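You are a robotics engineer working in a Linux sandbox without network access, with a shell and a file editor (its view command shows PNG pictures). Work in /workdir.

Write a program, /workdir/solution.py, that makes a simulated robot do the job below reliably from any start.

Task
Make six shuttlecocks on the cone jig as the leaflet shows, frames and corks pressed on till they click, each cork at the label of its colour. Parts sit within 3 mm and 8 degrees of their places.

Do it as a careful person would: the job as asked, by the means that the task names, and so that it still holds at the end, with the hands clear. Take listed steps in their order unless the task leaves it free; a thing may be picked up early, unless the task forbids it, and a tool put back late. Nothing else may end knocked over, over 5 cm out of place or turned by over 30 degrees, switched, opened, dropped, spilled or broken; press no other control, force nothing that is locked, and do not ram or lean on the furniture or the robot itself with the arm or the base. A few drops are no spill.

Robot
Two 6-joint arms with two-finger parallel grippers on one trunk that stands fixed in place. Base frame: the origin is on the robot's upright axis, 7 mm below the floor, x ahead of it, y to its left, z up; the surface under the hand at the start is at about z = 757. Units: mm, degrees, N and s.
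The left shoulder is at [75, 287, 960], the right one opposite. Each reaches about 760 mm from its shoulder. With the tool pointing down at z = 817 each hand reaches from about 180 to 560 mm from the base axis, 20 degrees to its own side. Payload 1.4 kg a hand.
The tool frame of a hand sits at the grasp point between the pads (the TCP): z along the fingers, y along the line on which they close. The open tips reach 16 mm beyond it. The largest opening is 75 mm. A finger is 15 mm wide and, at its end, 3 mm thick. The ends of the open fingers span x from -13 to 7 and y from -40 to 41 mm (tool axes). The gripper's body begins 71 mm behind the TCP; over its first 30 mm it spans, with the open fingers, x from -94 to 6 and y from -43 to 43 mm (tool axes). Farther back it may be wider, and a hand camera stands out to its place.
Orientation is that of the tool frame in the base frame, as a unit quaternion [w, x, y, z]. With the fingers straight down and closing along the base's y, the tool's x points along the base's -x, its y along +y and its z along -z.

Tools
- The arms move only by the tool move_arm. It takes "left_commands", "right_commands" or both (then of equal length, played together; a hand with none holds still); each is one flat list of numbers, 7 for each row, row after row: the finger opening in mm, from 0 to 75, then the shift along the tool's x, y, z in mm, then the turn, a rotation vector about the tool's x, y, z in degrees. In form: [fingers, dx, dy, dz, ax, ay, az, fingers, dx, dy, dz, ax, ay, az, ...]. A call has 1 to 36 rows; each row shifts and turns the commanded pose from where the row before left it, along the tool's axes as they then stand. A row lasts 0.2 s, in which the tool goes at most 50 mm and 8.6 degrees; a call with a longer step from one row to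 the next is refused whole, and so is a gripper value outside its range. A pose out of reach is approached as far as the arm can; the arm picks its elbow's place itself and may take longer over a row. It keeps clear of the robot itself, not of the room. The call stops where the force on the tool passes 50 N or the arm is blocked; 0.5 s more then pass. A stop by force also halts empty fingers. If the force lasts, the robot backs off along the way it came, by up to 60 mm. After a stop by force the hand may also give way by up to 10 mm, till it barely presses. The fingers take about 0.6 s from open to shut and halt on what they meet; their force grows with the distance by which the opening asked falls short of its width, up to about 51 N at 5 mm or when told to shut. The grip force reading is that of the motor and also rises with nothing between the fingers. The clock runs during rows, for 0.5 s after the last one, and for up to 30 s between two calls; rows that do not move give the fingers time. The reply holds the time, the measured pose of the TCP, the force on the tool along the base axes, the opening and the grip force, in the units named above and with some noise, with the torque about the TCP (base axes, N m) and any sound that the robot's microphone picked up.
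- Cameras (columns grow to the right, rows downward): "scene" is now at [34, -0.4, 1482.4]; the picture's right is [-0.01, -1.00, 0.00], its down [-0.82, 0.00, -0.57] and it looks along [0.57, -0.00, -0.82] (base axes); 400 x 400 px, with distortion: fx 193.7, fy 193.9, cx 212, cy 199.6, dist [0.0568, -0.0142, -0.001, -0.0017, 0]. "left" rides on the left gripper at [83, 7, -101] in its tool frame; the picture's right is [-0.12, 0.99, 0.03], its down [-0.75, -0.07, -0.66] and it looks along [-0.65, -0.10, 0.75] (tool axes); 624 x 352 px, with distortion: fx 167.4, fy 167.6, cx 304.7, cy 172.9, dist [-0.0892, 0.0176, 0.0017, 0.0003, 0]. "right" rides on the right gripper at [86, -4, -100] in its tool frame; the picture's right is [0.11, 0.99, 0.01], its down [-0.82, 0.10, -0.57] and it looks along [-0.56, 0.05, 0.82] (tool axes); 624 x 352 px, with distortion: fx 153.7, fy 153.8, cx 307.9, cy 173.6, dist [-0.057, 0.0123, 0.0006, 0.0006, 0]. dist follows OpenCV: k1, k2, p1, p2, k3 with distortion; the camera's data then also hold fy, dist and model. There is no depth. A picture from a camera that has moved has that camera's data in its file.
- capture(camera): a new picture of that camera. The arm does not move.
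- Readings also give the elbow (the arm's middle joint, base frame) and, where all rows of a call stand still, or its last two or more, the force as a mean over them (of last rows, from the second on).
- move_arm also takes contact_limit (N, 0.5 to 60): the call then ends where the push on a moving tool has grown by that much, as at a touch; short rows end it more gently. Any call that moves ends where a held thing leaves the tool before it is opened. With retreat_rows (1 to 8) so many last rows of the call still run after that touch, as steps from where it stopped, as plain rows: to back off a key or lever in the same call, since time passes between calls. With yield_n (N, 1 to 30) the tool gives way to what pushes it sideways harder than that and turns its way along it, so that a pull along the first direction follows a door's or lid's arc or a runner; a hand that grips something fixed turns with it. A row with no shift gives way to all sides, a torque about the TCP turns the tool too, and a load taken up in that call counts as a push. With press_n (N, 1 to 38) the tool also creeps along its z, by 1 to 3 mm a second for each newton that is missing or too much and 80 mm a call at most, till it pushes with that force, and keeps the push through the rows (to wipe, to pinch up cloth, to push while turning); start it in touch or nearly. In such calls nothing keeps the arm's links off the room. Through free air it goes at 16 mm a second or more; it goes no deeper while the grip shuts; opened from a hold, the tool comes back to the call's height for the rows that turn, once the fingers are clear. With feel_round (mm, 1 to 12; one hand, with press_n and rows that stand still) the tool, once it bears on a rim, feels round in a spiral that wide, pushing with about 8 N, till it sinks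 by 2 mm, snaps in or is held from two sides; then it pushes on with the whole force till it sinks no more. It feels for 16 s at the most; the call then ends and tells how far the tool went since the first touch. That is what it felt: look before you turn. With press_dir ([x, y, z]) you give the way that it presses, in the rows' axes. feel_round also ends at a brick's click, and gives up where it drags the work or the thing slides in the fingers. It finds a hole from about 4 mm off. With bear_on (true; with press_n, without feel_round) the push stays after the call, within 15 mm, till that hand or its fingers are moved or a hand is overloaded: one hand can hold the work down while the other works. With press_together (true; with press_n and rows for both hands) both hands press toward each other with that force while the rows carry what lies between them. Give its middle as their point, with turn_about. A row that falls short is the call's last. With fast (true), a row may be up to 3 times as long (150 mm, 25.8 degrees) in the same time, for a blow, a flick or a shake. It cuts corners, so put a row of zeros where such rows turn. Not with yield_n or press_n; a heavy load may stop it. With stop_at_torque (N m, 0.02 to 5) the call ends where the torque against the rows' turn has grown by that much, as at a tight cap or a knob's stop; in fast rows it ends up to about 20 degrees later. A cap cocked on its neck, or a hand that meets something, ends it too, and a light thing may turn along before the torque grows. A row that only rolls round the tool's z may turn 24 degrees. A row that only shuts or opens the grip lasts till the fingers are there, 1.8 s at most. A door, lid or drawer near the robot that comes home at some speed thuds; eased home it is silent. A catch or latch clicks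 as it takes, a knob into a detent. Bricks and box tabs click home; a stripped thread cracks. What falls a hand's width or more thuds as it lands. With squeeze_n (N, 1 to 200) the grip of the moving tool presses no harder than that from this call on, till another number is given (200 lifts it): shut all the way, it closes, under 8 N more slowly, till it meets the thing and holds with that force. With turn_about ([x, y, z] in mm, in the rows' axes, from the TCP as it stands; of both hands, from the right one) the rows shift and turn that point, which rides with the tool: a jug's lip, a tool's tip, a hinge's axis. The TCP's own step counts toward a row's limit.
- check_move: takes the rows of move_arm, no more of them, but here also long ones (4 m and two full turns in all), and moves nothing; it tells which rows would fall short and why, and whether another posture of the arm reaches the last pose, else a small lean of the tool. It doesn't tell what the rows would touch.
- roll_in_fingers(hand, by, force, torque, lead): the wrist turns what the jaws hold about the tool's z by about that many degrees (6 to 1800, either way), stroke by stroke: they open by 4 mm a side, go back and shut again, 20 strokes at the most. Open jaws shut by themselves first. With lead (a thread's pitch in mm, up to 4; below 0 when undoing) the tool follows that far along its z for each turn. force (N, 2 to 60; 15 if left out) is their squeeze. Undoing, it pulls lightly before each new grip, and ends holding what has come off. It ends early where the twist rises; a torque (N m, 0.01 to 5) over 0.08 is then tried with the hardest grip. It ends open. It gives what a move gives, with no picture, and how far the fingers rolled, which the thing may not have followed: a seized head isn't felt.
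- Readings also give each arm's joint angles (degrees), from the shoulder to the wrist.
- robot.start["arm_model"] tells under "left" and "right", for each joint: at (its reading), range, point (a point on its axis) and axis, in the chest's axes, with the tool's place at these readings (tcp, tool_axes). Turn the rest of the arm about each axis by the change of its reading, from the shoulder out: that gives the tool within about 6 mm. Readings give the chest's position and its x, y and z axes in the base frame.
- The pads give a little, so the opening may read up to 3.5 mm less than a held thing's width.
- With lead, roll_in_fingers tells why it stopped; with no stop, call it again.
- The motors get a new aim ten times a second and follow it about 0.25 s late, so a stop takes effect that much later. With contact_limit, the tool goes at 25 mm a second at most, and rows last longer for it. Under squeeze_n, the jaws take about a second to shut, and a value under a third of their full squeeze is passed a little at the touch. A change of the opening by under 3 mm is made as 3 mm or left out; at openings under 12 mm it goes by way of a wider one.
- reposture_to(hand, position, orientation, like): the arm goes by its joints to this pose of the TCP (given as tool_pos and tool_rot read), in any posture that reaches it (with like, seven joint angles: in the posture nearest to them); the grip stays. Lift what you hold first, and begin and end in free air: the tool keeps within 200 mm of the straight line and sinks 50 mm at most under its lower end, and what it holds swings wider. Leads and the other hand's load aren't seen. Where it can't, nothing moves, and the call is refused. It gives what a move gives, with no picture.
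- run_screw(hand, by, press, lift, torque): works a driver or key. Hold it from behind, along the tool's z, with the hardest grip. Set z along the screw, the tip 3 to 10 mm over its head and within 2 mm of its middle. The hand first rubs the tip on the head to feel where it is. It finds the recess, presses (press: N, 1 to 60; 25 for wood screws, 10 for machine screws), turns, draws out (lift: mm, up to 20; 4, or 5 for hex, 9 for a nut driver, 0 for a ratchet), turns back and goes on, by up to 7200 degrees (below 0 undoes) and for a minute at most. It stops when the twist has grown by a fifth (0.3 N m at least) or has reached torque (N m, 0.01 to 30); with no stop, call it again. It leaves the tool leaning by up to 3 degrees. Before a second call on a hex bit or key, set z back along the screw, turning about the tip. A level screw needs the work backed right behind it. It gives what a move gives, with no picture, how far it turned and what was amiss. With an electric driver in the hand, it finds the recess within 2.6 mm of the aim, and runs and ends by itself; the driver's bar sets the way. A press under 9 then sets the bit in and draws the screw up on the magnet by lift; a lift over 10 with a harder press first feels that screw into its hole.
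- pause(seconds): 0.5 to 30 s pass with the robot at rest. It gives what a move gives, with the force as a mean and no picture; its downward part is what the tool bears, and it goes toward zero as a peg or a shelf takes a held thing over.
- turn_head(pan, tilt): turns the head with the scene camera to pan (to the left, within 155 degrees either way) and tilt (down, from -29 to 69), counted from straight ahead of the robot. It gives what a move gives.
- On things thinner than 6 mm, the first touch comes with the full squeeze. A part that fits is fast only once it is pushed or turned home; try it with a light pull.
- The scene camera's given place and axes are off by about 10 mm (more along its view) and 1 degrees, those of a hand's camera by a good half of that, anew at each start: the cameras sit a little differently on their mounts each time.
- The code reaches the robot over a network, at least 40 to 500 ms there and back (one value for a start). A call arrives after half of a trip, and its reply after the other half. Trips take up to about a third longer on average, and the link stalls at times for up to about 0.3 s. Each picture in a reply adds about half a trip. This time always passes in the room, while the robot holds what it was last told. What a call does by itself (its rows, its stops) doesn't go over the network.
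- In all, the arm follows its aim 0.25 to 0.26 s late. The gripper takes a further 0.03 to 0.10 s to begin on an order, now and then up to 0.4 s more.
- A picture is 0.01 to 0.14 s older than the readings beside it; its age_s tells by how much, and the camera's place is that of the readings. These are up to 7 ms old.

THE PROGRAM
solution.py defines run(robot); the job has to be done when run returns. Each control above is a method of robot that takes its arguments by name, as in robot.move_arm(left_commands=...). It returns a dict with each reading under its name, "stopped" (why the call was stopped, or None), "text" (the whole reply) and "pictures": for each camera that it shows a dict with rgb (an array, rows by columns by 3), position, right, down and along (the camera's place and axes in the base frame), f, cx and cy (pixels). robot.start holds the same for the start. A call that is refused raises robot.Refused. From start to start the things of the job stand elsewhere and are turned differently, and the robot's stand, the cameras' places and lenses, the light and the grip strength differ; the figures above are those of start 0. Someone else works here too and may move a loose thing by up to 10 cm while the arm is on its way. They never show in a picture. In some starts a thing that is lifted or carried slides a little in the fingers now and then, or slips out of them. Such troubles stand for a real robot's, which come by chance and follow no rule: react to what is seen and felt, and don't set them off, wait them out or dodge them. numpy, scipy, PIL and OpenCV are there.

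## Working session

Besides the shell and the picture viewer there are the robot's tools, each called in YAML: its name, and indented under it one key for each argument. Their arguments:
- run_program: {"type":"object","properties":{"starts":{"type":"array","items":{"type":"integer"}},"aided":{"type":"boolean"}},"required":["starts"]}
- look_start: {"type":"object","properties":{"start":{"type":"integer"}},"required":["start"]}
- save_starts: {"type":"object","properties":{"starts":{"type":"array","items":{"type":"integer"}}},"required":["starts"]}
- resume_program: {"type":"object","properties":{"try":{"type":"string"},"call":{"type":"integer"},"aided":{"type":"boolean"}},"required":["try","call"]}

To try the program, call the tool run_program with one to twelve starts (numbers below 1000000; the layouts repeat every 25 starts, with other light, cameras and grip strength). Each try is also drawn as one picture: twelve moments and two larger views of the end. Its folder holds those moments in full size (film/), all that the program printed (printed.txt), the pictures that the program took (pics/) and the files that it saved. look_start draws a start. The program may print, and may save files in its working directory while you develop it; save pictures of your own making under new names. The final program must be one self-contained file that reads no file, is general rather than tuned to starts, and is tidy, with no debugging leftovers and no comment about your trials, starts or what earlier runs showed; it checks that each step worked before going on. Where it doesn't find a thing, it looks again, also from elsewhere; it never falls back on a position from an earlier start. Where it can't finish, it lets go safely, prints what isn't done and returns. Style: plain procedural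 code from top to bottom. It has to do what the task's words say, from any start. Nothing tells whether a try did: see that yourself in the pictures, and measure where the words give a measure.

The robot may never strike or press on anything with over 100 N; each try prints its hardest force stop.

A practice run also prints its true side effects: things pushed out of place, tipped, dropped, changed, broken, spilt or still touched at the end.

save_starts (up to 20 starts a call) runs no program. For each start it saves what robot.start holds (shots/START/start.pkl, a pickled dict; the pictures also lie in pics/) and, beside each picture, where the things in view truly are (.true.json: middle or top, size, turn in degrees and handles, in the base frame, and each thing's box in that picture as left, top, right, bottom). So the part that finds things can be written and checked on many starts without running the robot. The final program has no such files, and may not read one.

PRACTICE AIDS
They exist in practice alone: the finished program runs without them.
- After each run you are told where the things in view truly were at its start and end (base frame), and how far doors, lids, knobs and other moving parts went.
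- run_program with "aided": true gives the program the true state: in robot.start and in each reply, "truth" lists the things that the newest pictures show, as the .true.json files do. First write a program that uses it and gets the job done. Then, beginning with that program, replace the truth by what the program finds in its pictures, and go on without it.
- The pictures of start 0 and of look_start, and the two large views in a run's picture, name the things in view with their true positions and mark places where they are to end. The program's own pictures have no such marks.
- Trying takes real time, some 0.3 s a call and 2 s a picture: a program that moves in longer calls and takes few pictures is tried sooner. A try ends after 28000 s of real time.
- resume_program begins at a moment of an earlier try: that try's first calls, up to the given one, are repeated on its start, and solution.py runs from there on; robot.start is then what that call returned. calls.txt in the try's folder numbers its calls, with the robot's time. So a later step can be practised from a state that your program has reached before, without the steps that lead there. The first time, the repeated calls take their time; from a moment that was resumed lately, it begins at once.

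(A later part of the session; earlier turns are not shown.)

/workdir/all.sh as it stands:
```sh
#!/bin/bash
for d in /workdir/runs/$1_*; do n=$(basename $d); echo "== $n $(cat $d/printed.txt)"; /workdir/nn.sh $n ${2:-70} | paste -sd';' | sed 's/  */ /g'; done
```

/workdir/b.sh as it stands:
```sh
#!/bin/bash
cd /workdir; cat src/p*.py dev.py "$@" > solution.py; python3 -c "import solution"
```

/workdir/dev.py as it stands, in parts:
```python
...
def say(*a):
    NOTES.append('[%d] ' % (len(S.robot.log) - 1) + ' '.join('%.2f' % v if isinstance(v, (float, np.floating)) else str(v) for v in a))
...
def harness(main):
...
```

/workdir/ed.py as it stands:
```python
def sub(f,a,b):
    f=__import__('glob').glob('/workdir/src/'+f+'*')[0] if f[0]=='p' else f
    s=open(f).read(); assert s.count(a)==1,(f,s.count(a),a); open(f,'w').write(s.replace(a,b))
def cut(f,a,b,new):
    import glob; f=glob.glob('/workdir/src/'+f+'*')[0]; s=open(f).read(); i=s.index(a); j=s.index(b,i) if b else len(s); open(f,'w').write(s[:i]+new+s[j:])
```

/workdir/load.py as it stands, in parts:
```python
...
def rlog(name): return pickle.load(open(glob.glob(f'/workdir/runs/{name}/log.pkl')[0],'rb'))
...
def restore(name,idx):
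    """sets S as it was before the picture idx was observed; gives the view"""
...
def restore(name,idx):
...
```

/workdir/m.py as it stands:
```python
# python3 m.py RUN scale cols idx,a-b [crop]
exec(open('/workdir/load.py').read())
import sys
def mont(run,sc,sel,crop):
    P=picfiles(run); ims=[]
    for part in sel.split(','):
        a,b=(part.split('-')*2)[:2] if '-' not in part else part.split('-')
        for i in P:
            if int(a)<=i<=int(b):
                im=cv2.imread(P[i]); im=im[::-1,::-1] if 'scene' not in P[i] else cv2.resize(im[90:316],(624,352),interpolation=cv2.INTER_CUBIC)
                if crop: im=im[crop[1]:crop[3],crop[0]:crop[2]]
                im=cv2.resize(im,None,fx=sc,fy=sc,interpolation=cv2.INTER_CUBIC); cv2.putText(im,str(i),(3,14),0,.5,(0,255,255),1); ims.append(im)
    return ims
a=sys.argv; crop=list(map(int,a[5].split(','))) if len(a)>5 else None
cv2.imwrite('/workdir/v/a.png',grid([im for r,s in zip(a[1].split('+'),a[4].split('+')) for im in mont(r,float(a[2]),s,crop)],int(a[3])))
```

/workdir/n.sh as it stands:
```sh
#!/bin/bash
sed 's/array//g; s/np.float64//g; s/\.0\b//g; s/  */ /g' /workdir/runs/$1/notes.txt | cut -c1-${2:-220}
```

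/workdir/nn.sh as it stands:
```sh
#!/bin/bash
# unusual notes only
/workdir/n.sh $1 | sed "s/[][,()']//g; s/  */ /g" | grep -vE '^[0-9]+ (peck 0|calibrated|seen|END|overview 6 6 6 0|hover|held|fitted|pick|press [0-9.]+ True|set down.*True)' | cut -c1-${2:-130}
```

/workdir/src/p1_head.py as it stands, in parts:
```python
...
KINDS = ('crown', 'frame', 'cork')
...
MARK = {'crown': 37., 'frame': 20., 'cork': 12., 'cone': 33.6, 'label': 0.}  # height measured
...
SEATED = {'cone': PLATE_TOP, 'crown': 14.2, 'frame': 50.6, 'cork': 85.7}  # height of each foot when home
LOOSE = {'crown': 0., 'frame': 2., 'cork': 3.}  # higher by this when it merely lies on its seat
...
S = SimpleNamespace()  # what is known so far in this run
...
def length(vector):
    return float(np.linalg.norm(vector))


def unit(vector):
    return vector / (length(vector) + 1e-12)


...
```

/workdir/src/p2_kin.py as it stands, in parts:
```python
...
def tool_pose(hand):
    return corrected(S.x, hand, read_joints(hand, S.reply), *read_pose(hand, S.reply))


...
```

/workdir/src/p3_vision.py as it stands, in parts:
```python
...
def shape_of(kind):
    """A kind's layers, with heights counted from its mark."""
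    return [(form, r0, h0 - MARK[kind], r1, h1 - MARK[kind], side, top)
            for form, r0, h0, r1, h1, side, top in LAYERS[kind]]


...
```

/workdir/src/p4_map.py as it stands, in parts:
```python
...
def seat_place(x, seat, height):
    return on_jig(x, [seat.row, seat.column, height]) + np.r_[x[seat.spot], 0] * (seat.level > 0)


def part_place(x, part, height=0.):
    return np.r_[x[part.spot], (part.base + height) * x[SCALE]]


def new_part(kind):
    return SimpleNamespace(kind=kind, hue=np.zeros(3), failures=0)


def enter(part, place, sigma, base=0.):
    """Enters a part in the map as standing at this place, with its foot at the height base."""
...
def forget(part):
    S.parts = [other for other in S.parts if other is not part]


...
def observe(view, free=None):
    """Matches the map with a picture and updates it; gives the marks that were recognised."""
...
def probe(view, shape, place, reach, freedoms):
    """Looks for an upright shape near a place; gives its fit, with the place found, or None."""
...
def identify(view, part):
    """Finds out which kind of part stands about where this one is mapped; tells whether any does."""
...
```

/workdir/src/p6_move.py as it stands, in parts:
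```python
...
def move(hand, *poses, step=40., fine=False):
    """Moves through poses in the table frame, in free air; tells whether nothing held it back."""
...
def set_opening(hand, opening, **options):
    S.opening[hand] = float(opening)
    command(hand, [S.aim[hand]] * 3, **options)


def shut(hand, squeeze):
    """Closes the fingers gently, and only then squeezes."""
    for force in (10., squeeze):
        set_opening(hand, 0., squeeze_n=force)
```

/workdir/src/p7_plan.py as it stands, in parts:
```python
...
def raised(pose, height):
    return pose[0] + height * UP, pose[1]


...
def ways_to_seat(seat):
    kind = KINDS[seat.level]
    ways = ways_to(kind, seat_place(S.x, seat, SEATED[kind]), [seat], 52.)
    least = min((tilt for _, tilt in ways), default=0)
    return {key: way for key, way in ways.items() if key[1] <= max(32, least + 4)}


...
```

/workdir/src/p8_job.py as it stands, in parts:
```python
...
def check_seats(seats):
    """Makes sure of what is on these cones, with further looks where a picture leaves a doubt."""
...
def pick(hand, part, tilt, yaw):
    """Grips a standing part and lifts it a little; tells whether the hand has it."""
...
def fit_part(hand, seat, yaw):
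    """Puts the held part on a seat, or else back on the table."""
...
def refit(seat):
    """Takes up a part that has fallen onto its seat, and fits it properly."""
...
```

View /workdir/v/a.png

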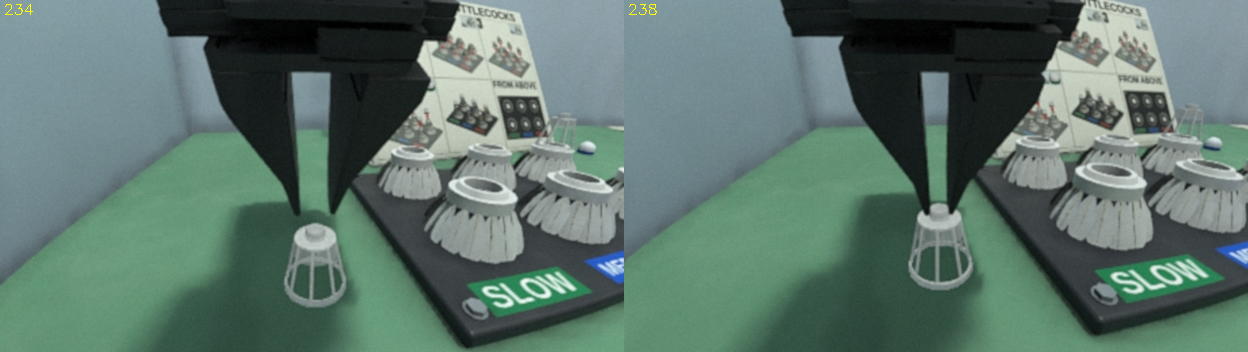

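```bash
cd /workdir && cat > t66.py <<'E'
exec(open('load.py').read())
import sys
np.set_printoptions(precision=1)
L=rlog('024_start166'); print(L[236][2]['stopped'])
R={}
for D in sorted(glob.glob('runs/0*/notes.txt')):
    n=D.split('/')[1]
    if int(n[:3])<int(sys.argv[1]) or n=='023_start133': continue
    L=rlog(n)
    for i,(nm,kw,d) in enumerate(L):
        if kw.get('squeeze_n')==10.:
            h='left' if 'left_commands' in kw else 'right'; w=d[h+'_opening']; k='frame' if w<15 else 'cork' if w<33 else 'crown'
            dp=np.array(d[h+'_tool_pos'])-L[i-1][2][h+'_tool_pos']; R.setdefault(k,[]).append((length(dp),n,i,dp))
for k,v in R.items():
    v.sort(key=lambda a:-a[0]); print(k,len(v),np.percentile([a[0] for a in v],[50,90,99]),[(a[1],a[2],a[3].round(1).tolist()) for a in v[:5]])
E
python3 t66.py 20; grep -l "force on the tool" runs/02*/notes.txt
```

```text
stopped in row 1 (left hand): the force on the tool passed its limit at 50 N (the readings are from after the stop); the commanded pose is now the measured one
crown 212 [0.9 1.9 3.9] [('023_start147', 96, [-0.8, 7.0, -1.1]), ('024_start166', 83, [1.8, -0.3, 4.4]), ('021_start111', 154, [1.7, 0.0, 3.5]), ('020_start11', 115, [2.7, 0.4, 2.4]), ('020_start12', 75, [1.6, 0.0, 2.8])]
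frame 257 [0.4 1.  4. ] [('022_start111', 334, [-3.1, 3.1, -4.0]), ('024_start166', 236, [0.9, -3.7, 2.9]), ('022_start110', 90, [-2.7, -2.2, -2.3]), ('021_start111', 324, [-3.2, -1.4, -1.8]), ('022_start111', 351, [-0.7, 2.0, -2.1])]
cork 256 [0.4 0.9 1.7] [('024_start147', 365, [-0.9, 2.3, 0.3]), ('020_start23', 316, [-0.2, 1.9, -0.8]), ('023_start130', 410, [0.4, 1.8, -0.5]), ('024_start127', 571, [-1.4, 0.4, -0.3]), ('023_start131', 432, [-1.3, -0.2, 0.0])]
runs/023_start133/notes.txt
runs/024_start166/notes.txt
```

```bash
cd /workdir && cat > xd.py <<'E'
_td, COUNT = touch_down, {}
def touch_down(hand, pose, point):
    if S.held and pose[0][2] + pose[1][2] @ S.held.foot > 8:
        k = S.held.part.kind; COUNT[k] = COUNT.get(k, 0) + 1
        if COUNT[k] in (1, 4, 7):
            say('DROPPING', k)
            set_opening(hand, S.held.width + 8); move(hand, raised(tool_pose(hand), 20.), step=10.); shut(hand, 20.); return
    _td(hand, pose, point)
run = harness(run)
E
./b.sh xd.py
```

```text
(no output)
```

run_program:
  starts: [171,155,163]
  aided: true

```text
start 171: the program ran to its end; ended at 1870 s after 849 calls; force stops 0; side effects: none; picture: runs/025_start171/film.png
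truly, at the start (base frame, mm): feather crown middle [387.0, 321.0, 774.0], turned 1.0 degrees; feather crown middle [273.0, 408.0, 774.0], turned 53.0 degrees; feather crown middle [253.0, 13.0, 774.0], turned 167.0 degrees; feather crown middle [568.0, 256.0, 774.0], turned 50.0 degrees; feather crown middle [560.0, -203.0, 774.0], turned 135.0 degrees; feather crown middle [412.0, -241.0, 774.0], turned -74.0 degrees; nylon frame middle [309.0, -166.0, 774.0], turned -70.0 degrees; green-striped cork middle [600.0, -283.0, 765.0], turned -49.0 degrees; nylon frame middle [333.0, -248.0, 774.0], turned -16.0 degrees; green-striped cork middle [391.0, -327.0, 765.0], turned 124.0 degrees; nylon frame middle [369.0, -175.0, 774.0], turned -21.0 degrees; blue-striped cork middle [443.0, -308.0, 765.0], turned 5.0 degrees; nylon frame middle [515.0, 396.0, 774.0], turned 69.0 degrees; blue-striped cork middle [499.0, -368.0, 765.0], turned -127.0 degrees; nylon frame middle [481.0, -166.0, 774.0], turned 41.0 degrees; red-striped cork middle [274.0, -383.0, 765.0], turned -75.0 degrees
truly, at the end (base frame, mm): feather crown middle [393.0, 138.0, 790.0], turned -31.0 degrees; feather crown middle [393.0, -64.0, 790.0], turned -78.0 degrees; feather crown middle [490.0, 37.0, 790.0], turned -169.0 degrees; feather crown middle [489.0, 139.0, 790.0], turned 32.0 degrees; feather crown middle [393.0, 36.0, 790.0], turned 169.0 degrees; feather crown middle [490.0, -64.0, 790.0], turned -59.0 degrees; nylon frame middle [490.0, 37.0, 828.0], turned -42.0 degrees; green-striped cork middle [489.0, 139.0, 856.0], turned 41.0 degrees; nylon frame middle [490.0, -64.0, 828.0], turned 0.0 degrees; green-striped cork middle [393.0, 138.0, 856.0], turned -178.0 degrees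; nylon frame middle [393.0, -64.0, 828.0], turned -4.0 degrees; blue-striped cork middle [393.0, 36.0, 856.0], turned 52.0 degrees; nylon frame middle [393.0, 138.0, 828.0], turned 49.0 degrees; blue-striped cork middle [490.0, 37.0, 856.0], turned -78.0 degrees; nylon frame middle [393.0, 36.0, 828.0], turned 66.0 degrees; red-striped cork middle [490.0, -64.0, 856.0], turned 4.0 degrees

start 155: the program ran to its end; ended at 1756 s after 737 calls; force stops 0; side effects: none; picture: runs/025_start155/film.png
truly, at the start (base frame, mm): feather crown middle [367.0, -40.0, 760.0], turned 16.0 degrees; feather crown middle [417.0, 110.0, 760.0], turned -27.0 degrees; feather crown middle [592.0, 178.0, 760.0], turned -2.0 degrees; feather crown middle [508.0, -177.0, 760.0], turned 94.0 degrees; feather crown middle [550.0, 278.0, 760.0], turned 84.0 degrees; nylon frame middle [497.0, 337.0, 760.0], turned 165.0 degrees; green-striped cork middle [478.0, -323.0, 752.0], turned -140.0 degrees; nylon frame middle [397.0, -342.0, 760.0], turned 10.0 degrees; green-striped cork middle [360.0, -280.0, 752.0], turned 12.0 degrees; nylon frame middle [433.0, -141.0, 760.0], turned -20.0 degrees; blue-striped cork middle [426.0, -420.0, 752.0], turned -13.0 degrees; nylon frame middle [407.0, -268.0, 760.0], turned -102.0 degrees; blue-striped cork middle [672.0, -420.0, 752.0], turned 64.0 degrees; nylon frame middle [593.0, -227.0, 760.0], turned -34.0 degrees; red-striped cork middle [480.0, -474.0, 752.0], turned -112.0 degrees; nylon frame middle [604.0, -282.0, 760.0], turned 8.0 degrees
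truly, at the end (base frame, mm): feather crown middle [520.0, -88.0, 774.0], turned 8.0 degrees; feather crown middle [604.0, -92.0, 774.0], turned -68.0 degrees; feather crown middle [611.0, 85.0, 774.0], turned -10.0 degrees; feather crown middle [525.0, 1.0, 774.0], turned 113.0 degrees; feather crown middle [528.0, 89.0, 774.0], turned 53.0 degrees; feather crown middle [608.0, -3.0, 774.0], turned 75.0 degrees; nylon frame middle [528.0, 89.0, 807.0], turned 137.0 degrees; green-striped cork middle [611.0, 85.0, 832.0], turned -69.0 degrees; nylon frame middle [520.0, -88.0, 807.0], turned 38.0 degrees; green-striped cork middle [528.0, 89.0, 832.0], turned 48.0 degrees; nylon frame middle [611.0, 85.0, 807.0], turned 8.0 degrees; blue-striped cork middle [426.0, -420.0, 752.0], turned -13.0 degrees; nylon frame middle [564.0, 15.0, 767.0], turned 124.0 degrees; blue-striped cork middle [672.0, -420.0, 752.0], turned 64.0 degrees; nylon frame middle [520.0, -88.0, 813.0], turned -15.0 degrees; red-striped cork middle [604.0, -92.0, 833.0], turned -79.0 degrees
Not done: the far cone at the blue label lacks its frame, cork.
Not done: the far cone at the red label lacks its cork.
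Not done: the near cone at the blue label lacks its frame, cork.
Not done: the near cone at the red label lacks its cork.

start 163: the program ran to its end; ended at 1862 s after 852 calls; force stops 0; side effects: none; picture: runs/025_start163/film.png
truly, at the start (base frame, mm): feather crown middle [261.0, 22.0, 759.0], turned -91.0 degrees; feather crown middle [595.0, -160.0, 759.0], turned 15.0 degrees; feather crown middle [367.0, 308.0, 759.0], turned -11.0 degrees; feather crown middle [277.0, 414.0, 759.0], turned 3.0 degrees; feather crown middle [279.0, 307.0, 759.0], turned -153.0 degrees; feather crown middle [503.0, 391.0, 759.0], turned -127.0 degrees; nylon frame middle [284.0, -64.0, 759.0], turned -112.0 degrees; green-striped cork middle [488.0, -223.0, 751.0], turned 155.0 degrees; nylon frame middle [315.0, -124.0, 759.0], turned 12.0 degrees; green-striped cork middle [500.0, -142.0, 751.0], turned 22.0 degrees; nylon frame middle [463.0, -78.0, 759.0], turned -13.0 degrees; blue-striped cork middle [458.0, -278.0, 751.0], turned 17.0 degrees; nylon frame middle [376.0, -125.0, 759.0], turned 151.0 degrees; blue-striped cork middle [398.0, -281.0, 751.0], turned -121.0 degrees; nylon frame middle [540.0, -60.0, 759.0], turned 46.0 degrees; red-striped cork middle [353.0, -212.0, 751.0], turned 102.0 degrees
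truly, at the end (base frame, mm): feather crown middle [393.0, 191.0, 773.0], turned -54.0 degrees; feather crown middle [496.0, 20.0, 773.0], turned 35.0 degrees; feather crown middle [477.0, 200.0, 773.0], turned -28.0 degrees; feather crown middle [411.0, 10.0, 773.0], turned -68.0 degrees; feather crown middle [402.0, 100.0, 773.0], turned 174.0 degrees; feather crown middle [487.0, 109.0, 773.0], turned -157.0 degrees; nylon frame middle [496.0, 20.0, 808.0], turned -82.0 degrees; green-striped cork middle [393.0, 191.0, 832.0], turned -158.0 degrees; nylon frame middle [487.0, 109.0, 808.0], turned 48.0 degrees; green-striped cork middle [477.0, 200.0, 832.0], turned 110.0 degrees; nylon frame middle [411.0, 10.0, 808.0], turned 0.0 degrees; blue-striped cork middle [402.0, 100.0, 832.0], turned 64.0 degrees; nylon frame middle [393.0, 191.0, 808.0], turned -178.0 degrees; blue-striped cork middle [490.0, 113.0, 835.0], turned -79.0 degrees; nylon frame middle [402.0, 100.0, 808.0], turned 68.0 degrees; red-striped cork middle [411.0, 10.0, 832.0], turned 128.0 degrees
Not done: the far cone at the blue label lacks its cork.
```

```bash
cd /workdir && sed -i 's/(peck 0|calibrated|/(peck 0|FEW MARKS 1|OVERVIEW True *$|calibrated|/' nn.sh; ./all.sh 025 50 | cut -c1-2300
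```

```text
== 025_start155 Not done: the far cone at the blue label lacks its frame, cork.
Not done: the far cone at the red label lacks its cork.
Not done: the near cone at the blue label lacks its frame, cork.
Not done: the near cone at the red label lacks its cork.
13 CALIBRATED left 5 5 6 3;23 CALIBRATED right 5 7 5 2;46 DROPPING crown;50 LOST crown None;59 SEEN 45.00 -95.00 0 1 1 1;59 REFIT crown;81 peck 1 -0.4 -0.2 3.9;88 DROPPING crown;92 peck 2 1.3 0.4 28.4;92 LOST crown None;101 SEEN 45.00 -95.00 0 1 1 1;101 REFIT crown;124 overview 5 6 6 0;150 FEW MARKS 0 False;157 HELD UNFIT 0.50 -0.2 -1.2 1.4;188 DROPPING crown;192 LOST crown None;201 SEEN 45.00 0.00 0 1 1 1;201 REFIT crown;223 overview 3 6 6 0;304 DROPPING frame;308 LOST frame None;317 SEEN 45.00 -95.00 1 2 2 2;317 REFIT frame;320 NOT THERE frame 609.5 -109.8;323 overview 0 5 6 0;390 DROPPING frame;394 LOST frame None;403 SEEN -45.00 -95.00 1 2 2 1;406 overview 0 2 6 0;433 SEEN -45.00 -95.00 2 None None None;456 SEARCH frame;462 overview 0 0 6 0;462 INSPECT cork 531.2 -414.2 0 0;466 INSPECT cork 426.1 -434. 0 0;470 INSPECT cork 479.5 -489.2 0 0;474 INSPECT cork 362.9 -292.4 0 0;478 INSPECT cork 479.3 -338. 0 0;482 INSPECT cork 672.7 -439.1 0 0;486 SEARCH frame;492 overview 0 0 6 0;492 SEARCH frame;496 overview 0 0 6 0;513 DROPPING cork;517 LOST cork None;526 SEEN 45.00 -95.00 2 3 3 3;526 REFIT cork;529 NOT THERE cork 607.5 -108.6;532 overview 0 0 5 0;603 DROPPING cork;607 peck 1 0.3 0.3 31.4;607 LOST cork None;616 SEEN -45.00 -95.00 2 1 1 None;619 overview 0 0 3 0;643 peck 1 -1.4 0.1 1.5;652 SEARCH cork;658 overview 0 0 2 0;658 SEARCH cork;662 overview 0 0 2 0;662 SEARCH cork;666 overview 0 0 2 0;678 SEEN 45.00 -95.00 2 3 3 3;684 SEEN -45.00 -95.00 2 1 1 None;684 SEARCH frame;690 overview 0 0 2 0;690 SEARCH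 frame;694 overview 0 0 2 0;694 SEARCH frame;698 overview 0 0 2 0;698 REFIT cork;702 NOT THERE cork 607.2 -108.6;705 overview 0 0 2 0;705 SEARCH cork;709 overview 0 0 2 0;709 SEARCH cork;713 overview 0 0 2 0;713 SEARCH cork;717 overview 0 0 2 0;729 SEEN 45.00 -95.00 2 3 3 3;735 SEEN -45.00 -95.00 2 1 1 None
== 025_start163 Not done: the far cone at the blue label lacks its cork.
41 DROPPING crown;45 LOST crown None;54 SEEN 45.00 95.00 0 1 1 1;54 REFIT crown;74 peck 1 -0.1 0.5 0.2;80 overview 5 6 6 0;96 DROPPING crown;100 LOST crown None;109 SEEN 45.00 0.00 0 1 1 1;109 REFIT crown;131 overview 4 6 6 0;169 DROPPING crown;173 LOST crown None;182 SEEN -45.00 95.00 0 1 1 1;182 REFIT crown;204 overview 2 6 6 0;257 DROPPING frame;261 LOST frame None;270 SEEN 45.00 95.00 1 2 2 2;270 REFIT frame;298 overview 0 5 6 0;339 DROPPING frame;343 LOST frame None;352 SEEN 45.00 -95.00 1 2 2 2;352 REFIT frame;379 overview 0 3 6 0;424 DROPPING frame;428 LOST frame None;437 SEEN -45.00 95.00 1 2 2 2;437 REFIT frame;469 overview 0 1 6 0;512 DROPPING cork;516 LOST cork None;527 SEEN 45.00 0.00 2 None 1 1;530 overview 0 0 6 0;530 INSPECT cork 556.2 136.5 0 1;533 NOT THERE cork 556.4 136.3;536 overview 0 0 5 1;540 NOT THERE cork 500.3 -138.9;543 overview 0 0 5 1;543 INSPECT cork 536.3 -216.9 0 1;636 DROPPING cork;640 LOST cork None;651 SEEN -45.00 -95.00 2 3 3 3;651 REFIT cork;676 peck 1 -0.8 0. 3. ;686 overview 0 0 2 1;701 DROPPING cork;705 LOST cork None;716 SEEN -45.00 0.00 2 3 3 3;716 REFIT cork;745 overview 0 0 1 1;772 SEARCH cork;778 overview 0 0 0 0;778 SEARCH cork;782 overview 0 0 1 0;782 INSPECT cork 557. 136.6 0 1;785 NOT THERE cork 557. 136.6;788 overview 0 0 0 1;788 SEARCH cork;792 overview 0 0 1 0;792 INSPECT cork 556.1 135.8 0 1;795 NOT THERE cork 556.1 135.8;798 overview 0 0 0 1;808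 SEEN 45.00 0.00 2 1 1 1;811 SEARCH cork;817 overview 0 0 0 0;817 SEARCH cork;821 overview 0 0 1 0;821 INSPECT cork 558.5 136.1 0 1;824 NOT THERE cork 558.5 136.1;827 overview 0 0 0 1;827 SEARCH cork;831 overview 0 0 1 0;831 INSPECT cork 555.5 135.7 0 1;834 NOT THERE cork 555.5 135.7;837 overview 0 0 0 1;847 SEEN 45.00 0.00 2 1 1 1
== 025_start171 
46 DROPPING crown;50 LOST crown None;59 SEEN 45.00 95.00 0 1 1 1;59 REFIT crown;81 overview 5 6 6 0;125 DROPPING crown;129 LOST crown None;138 SEEN 45.00 -95.00 0 1 1 1;138 REFIT crown;162 overview 3 6 6 0;202 DROPPING crown;206 LOST crown None;217 SEEN -45.00 0.00 0 1 1 1;217 REFIT crown;239 overview 1 6 6 0;252 FEW MARKS 0 True;297 DROPPING frame;301 LOST frame None;310 SEEN 45.00 -95.00 1 2 2 2;310 REFIT frame;339 overview 0 5 6 0;380 DROPPING frame;384 LOST frame None;393 SEEN 45.00 0.00 1 2 2 2;393 REFIT frame;424 overview 0 3 6 0;470 DROPPING frame;474 LOST frame None;483 SEEN -45.00 -95.00 1 2 2 2;483 REFIT frame;509 peck 1 -1.4 0.5 1.9;520 overview 0 1 6 0;566 DROPPING cork;570 LOST cork None;579 SEEN 45.00 -95.00 2 3 3 3;579 REFIT cork;601 peck 1 0.5 0.7 6. ;604 DROPPING cork;608 peck 2 0.7 -0.3 26.8;608 LOST cork None;617 SEEN 45.00 -95.00 2 3 3 3;617 REFIT cork;641 peck 1 -1.2 0.4 2.1;654 overview 0 0 5 0;671 DROPPING cork;675 LOST cork None;686 SEEN 45.00 0.00 2 3 3 3;686 REFIT cork;717 overview 0 0 4 0
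```

```bash
cd /workdir && python3 m.py 025_start155+025_start163 1.2 3 317,320,529,403+522,527 150,60,470,300
```

```text
(no output)
```

View /workdir/v/a.png

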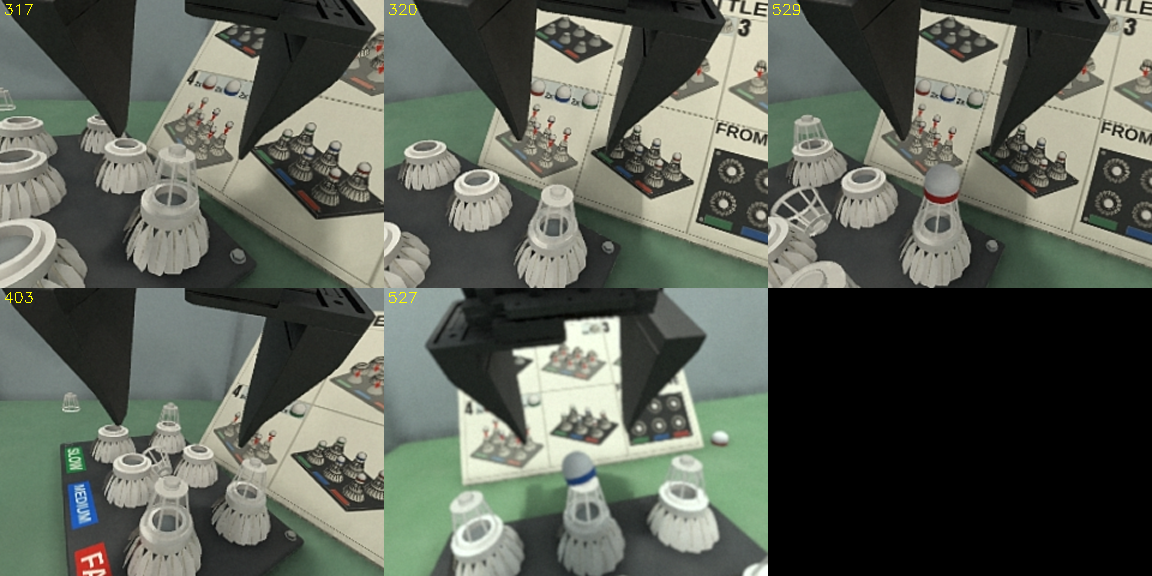

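```bash
cd /workdir && ./n.sh 025_start155 | grep -E '^\[(3[2-7][0-9]|4[12][0-9])\]' | grep -v 'held\|hover' | cut -c1-100; python3 - <<'E'
exec(open('load.py').read())
def say(*a): print(*a)
np.set_printoptions(precision=1)
for i in (320,529):
    v=restore('025_start155',i); part=S.parts[-1]; ag=observe(v); print(part.kind,part.base,part.misses,len(ag))
    for kind in KINDS:
        place=part_place(S.x,part,MARK[kind])
        for reach in (5,20):
            m=probe(v,shape_of(kind),place,reach,3); print(' ',kind,reach,m and (round(m.score,2),round(m.likeness,2),m.place-place))
E
```

```text
[320] NOT THERE frame [ 609.5 -109.8]
[320] OVERVIEW True []
[323] overview [0, 5, 6] 0
[329] pick frame right 28 [ 607.9 -300.7] off [-0.5 0.4 0.1]
[339] peck 0 [-0.2 -0.2 0. ]
[340] press 5.00 True [-0.2 0.2 -1.4] [6.41, 2.72, 8.42] 0.00 None
[343] fitted frame 45.00 -95.00
[344] seen 45.00 -95.00 2 [2]
[353] pick frame left 32 [ 438.1 -156. ] off [ 0. 0.8 -0.1]
[363] peck 0 [-0.3 0.2 2.7]
[365] press 10.00 True [-2.1 1. -3.8] [3.06, -1.44, 11.49] 0.00 None
[368] fitted frame 45.00 95.00
[369] seen 45.00 95.00 2 [2]
[379] pick frame right 12 [ 398.9 -356.2] off [-0.8 0.4 -0.4]
[412] pick frame right 20 [ 596.9 -244.2] off [-1.2 -0.6 -0.1]
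[422] peck 0 [0.6 0.3 9.6]
[423] press 5.00 True [-0.2 0.2 -0.6] [-0.33, -0.12, 5.04] 0.00 None
[426] fitted frame -45.00 -95.00
frame 52.6 1 4
  crown 5 None
  crown 20 None
  frame 5 None
  frame 20 None
  cork 5 None
  cork 20 None
cork 88.7 0 6
  crown 5 None
  crown 20 None
  frame 5 None
  frame 20 None
  cork 5 (np.float64(0.61), np.float32(0.27), array([ 1.2,  0.6, -1.3]))
  cork 20 (np.float64(0.61), np.float32(0.27), array([ 1.2,  0.6, -1.3]))
```

```bash
cd /workdir && cat > e10.py <<'E'
from ed import sub, cut
sub('p4',"        if mark.part and length(mark.centre) < 350:","        if mark.part and not mark.part.base and length(mark.centre) < 350:")
sub('p8',"    if identify(view, part):","    if part.base or identify(view, part):")
sub('p8',"        seat.seen = levels[-1]\n","        seat.seen = max([level for level in levels[::-1] if level is not None], key=levels.count, default=None)\n")
cut('p8',"def refit(seat):","def relay",'''def refit(seat):
    """Takes up a part that has fallen onto its seat, and fits it properly."""
    part, drops = new_part(KINDS[seat.level]), ways_to_seat(seat)
    part.hue = unit(S.label_hues[seat.column]) * (part.kind == 'cork')
    say('REFIT', part.kind)
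    if drops:
        hand, tilt = min(drops, key=drops.get)
        enter(part, seat_place(S.x, seat, 0.), 1., SEATED[part.kind] + LOOSE[part.kind])
        if pick(hand, part, tilt, drops[hand, tilt][1]):
            return fit_part(hand, seat, drops[hand, tilt][1])
        forget(part)
    seat.failures += 1
    check_seats([seat])


''')
E
python3 e10.py; ./b.sh xr.py
```

```text
(no output)
```

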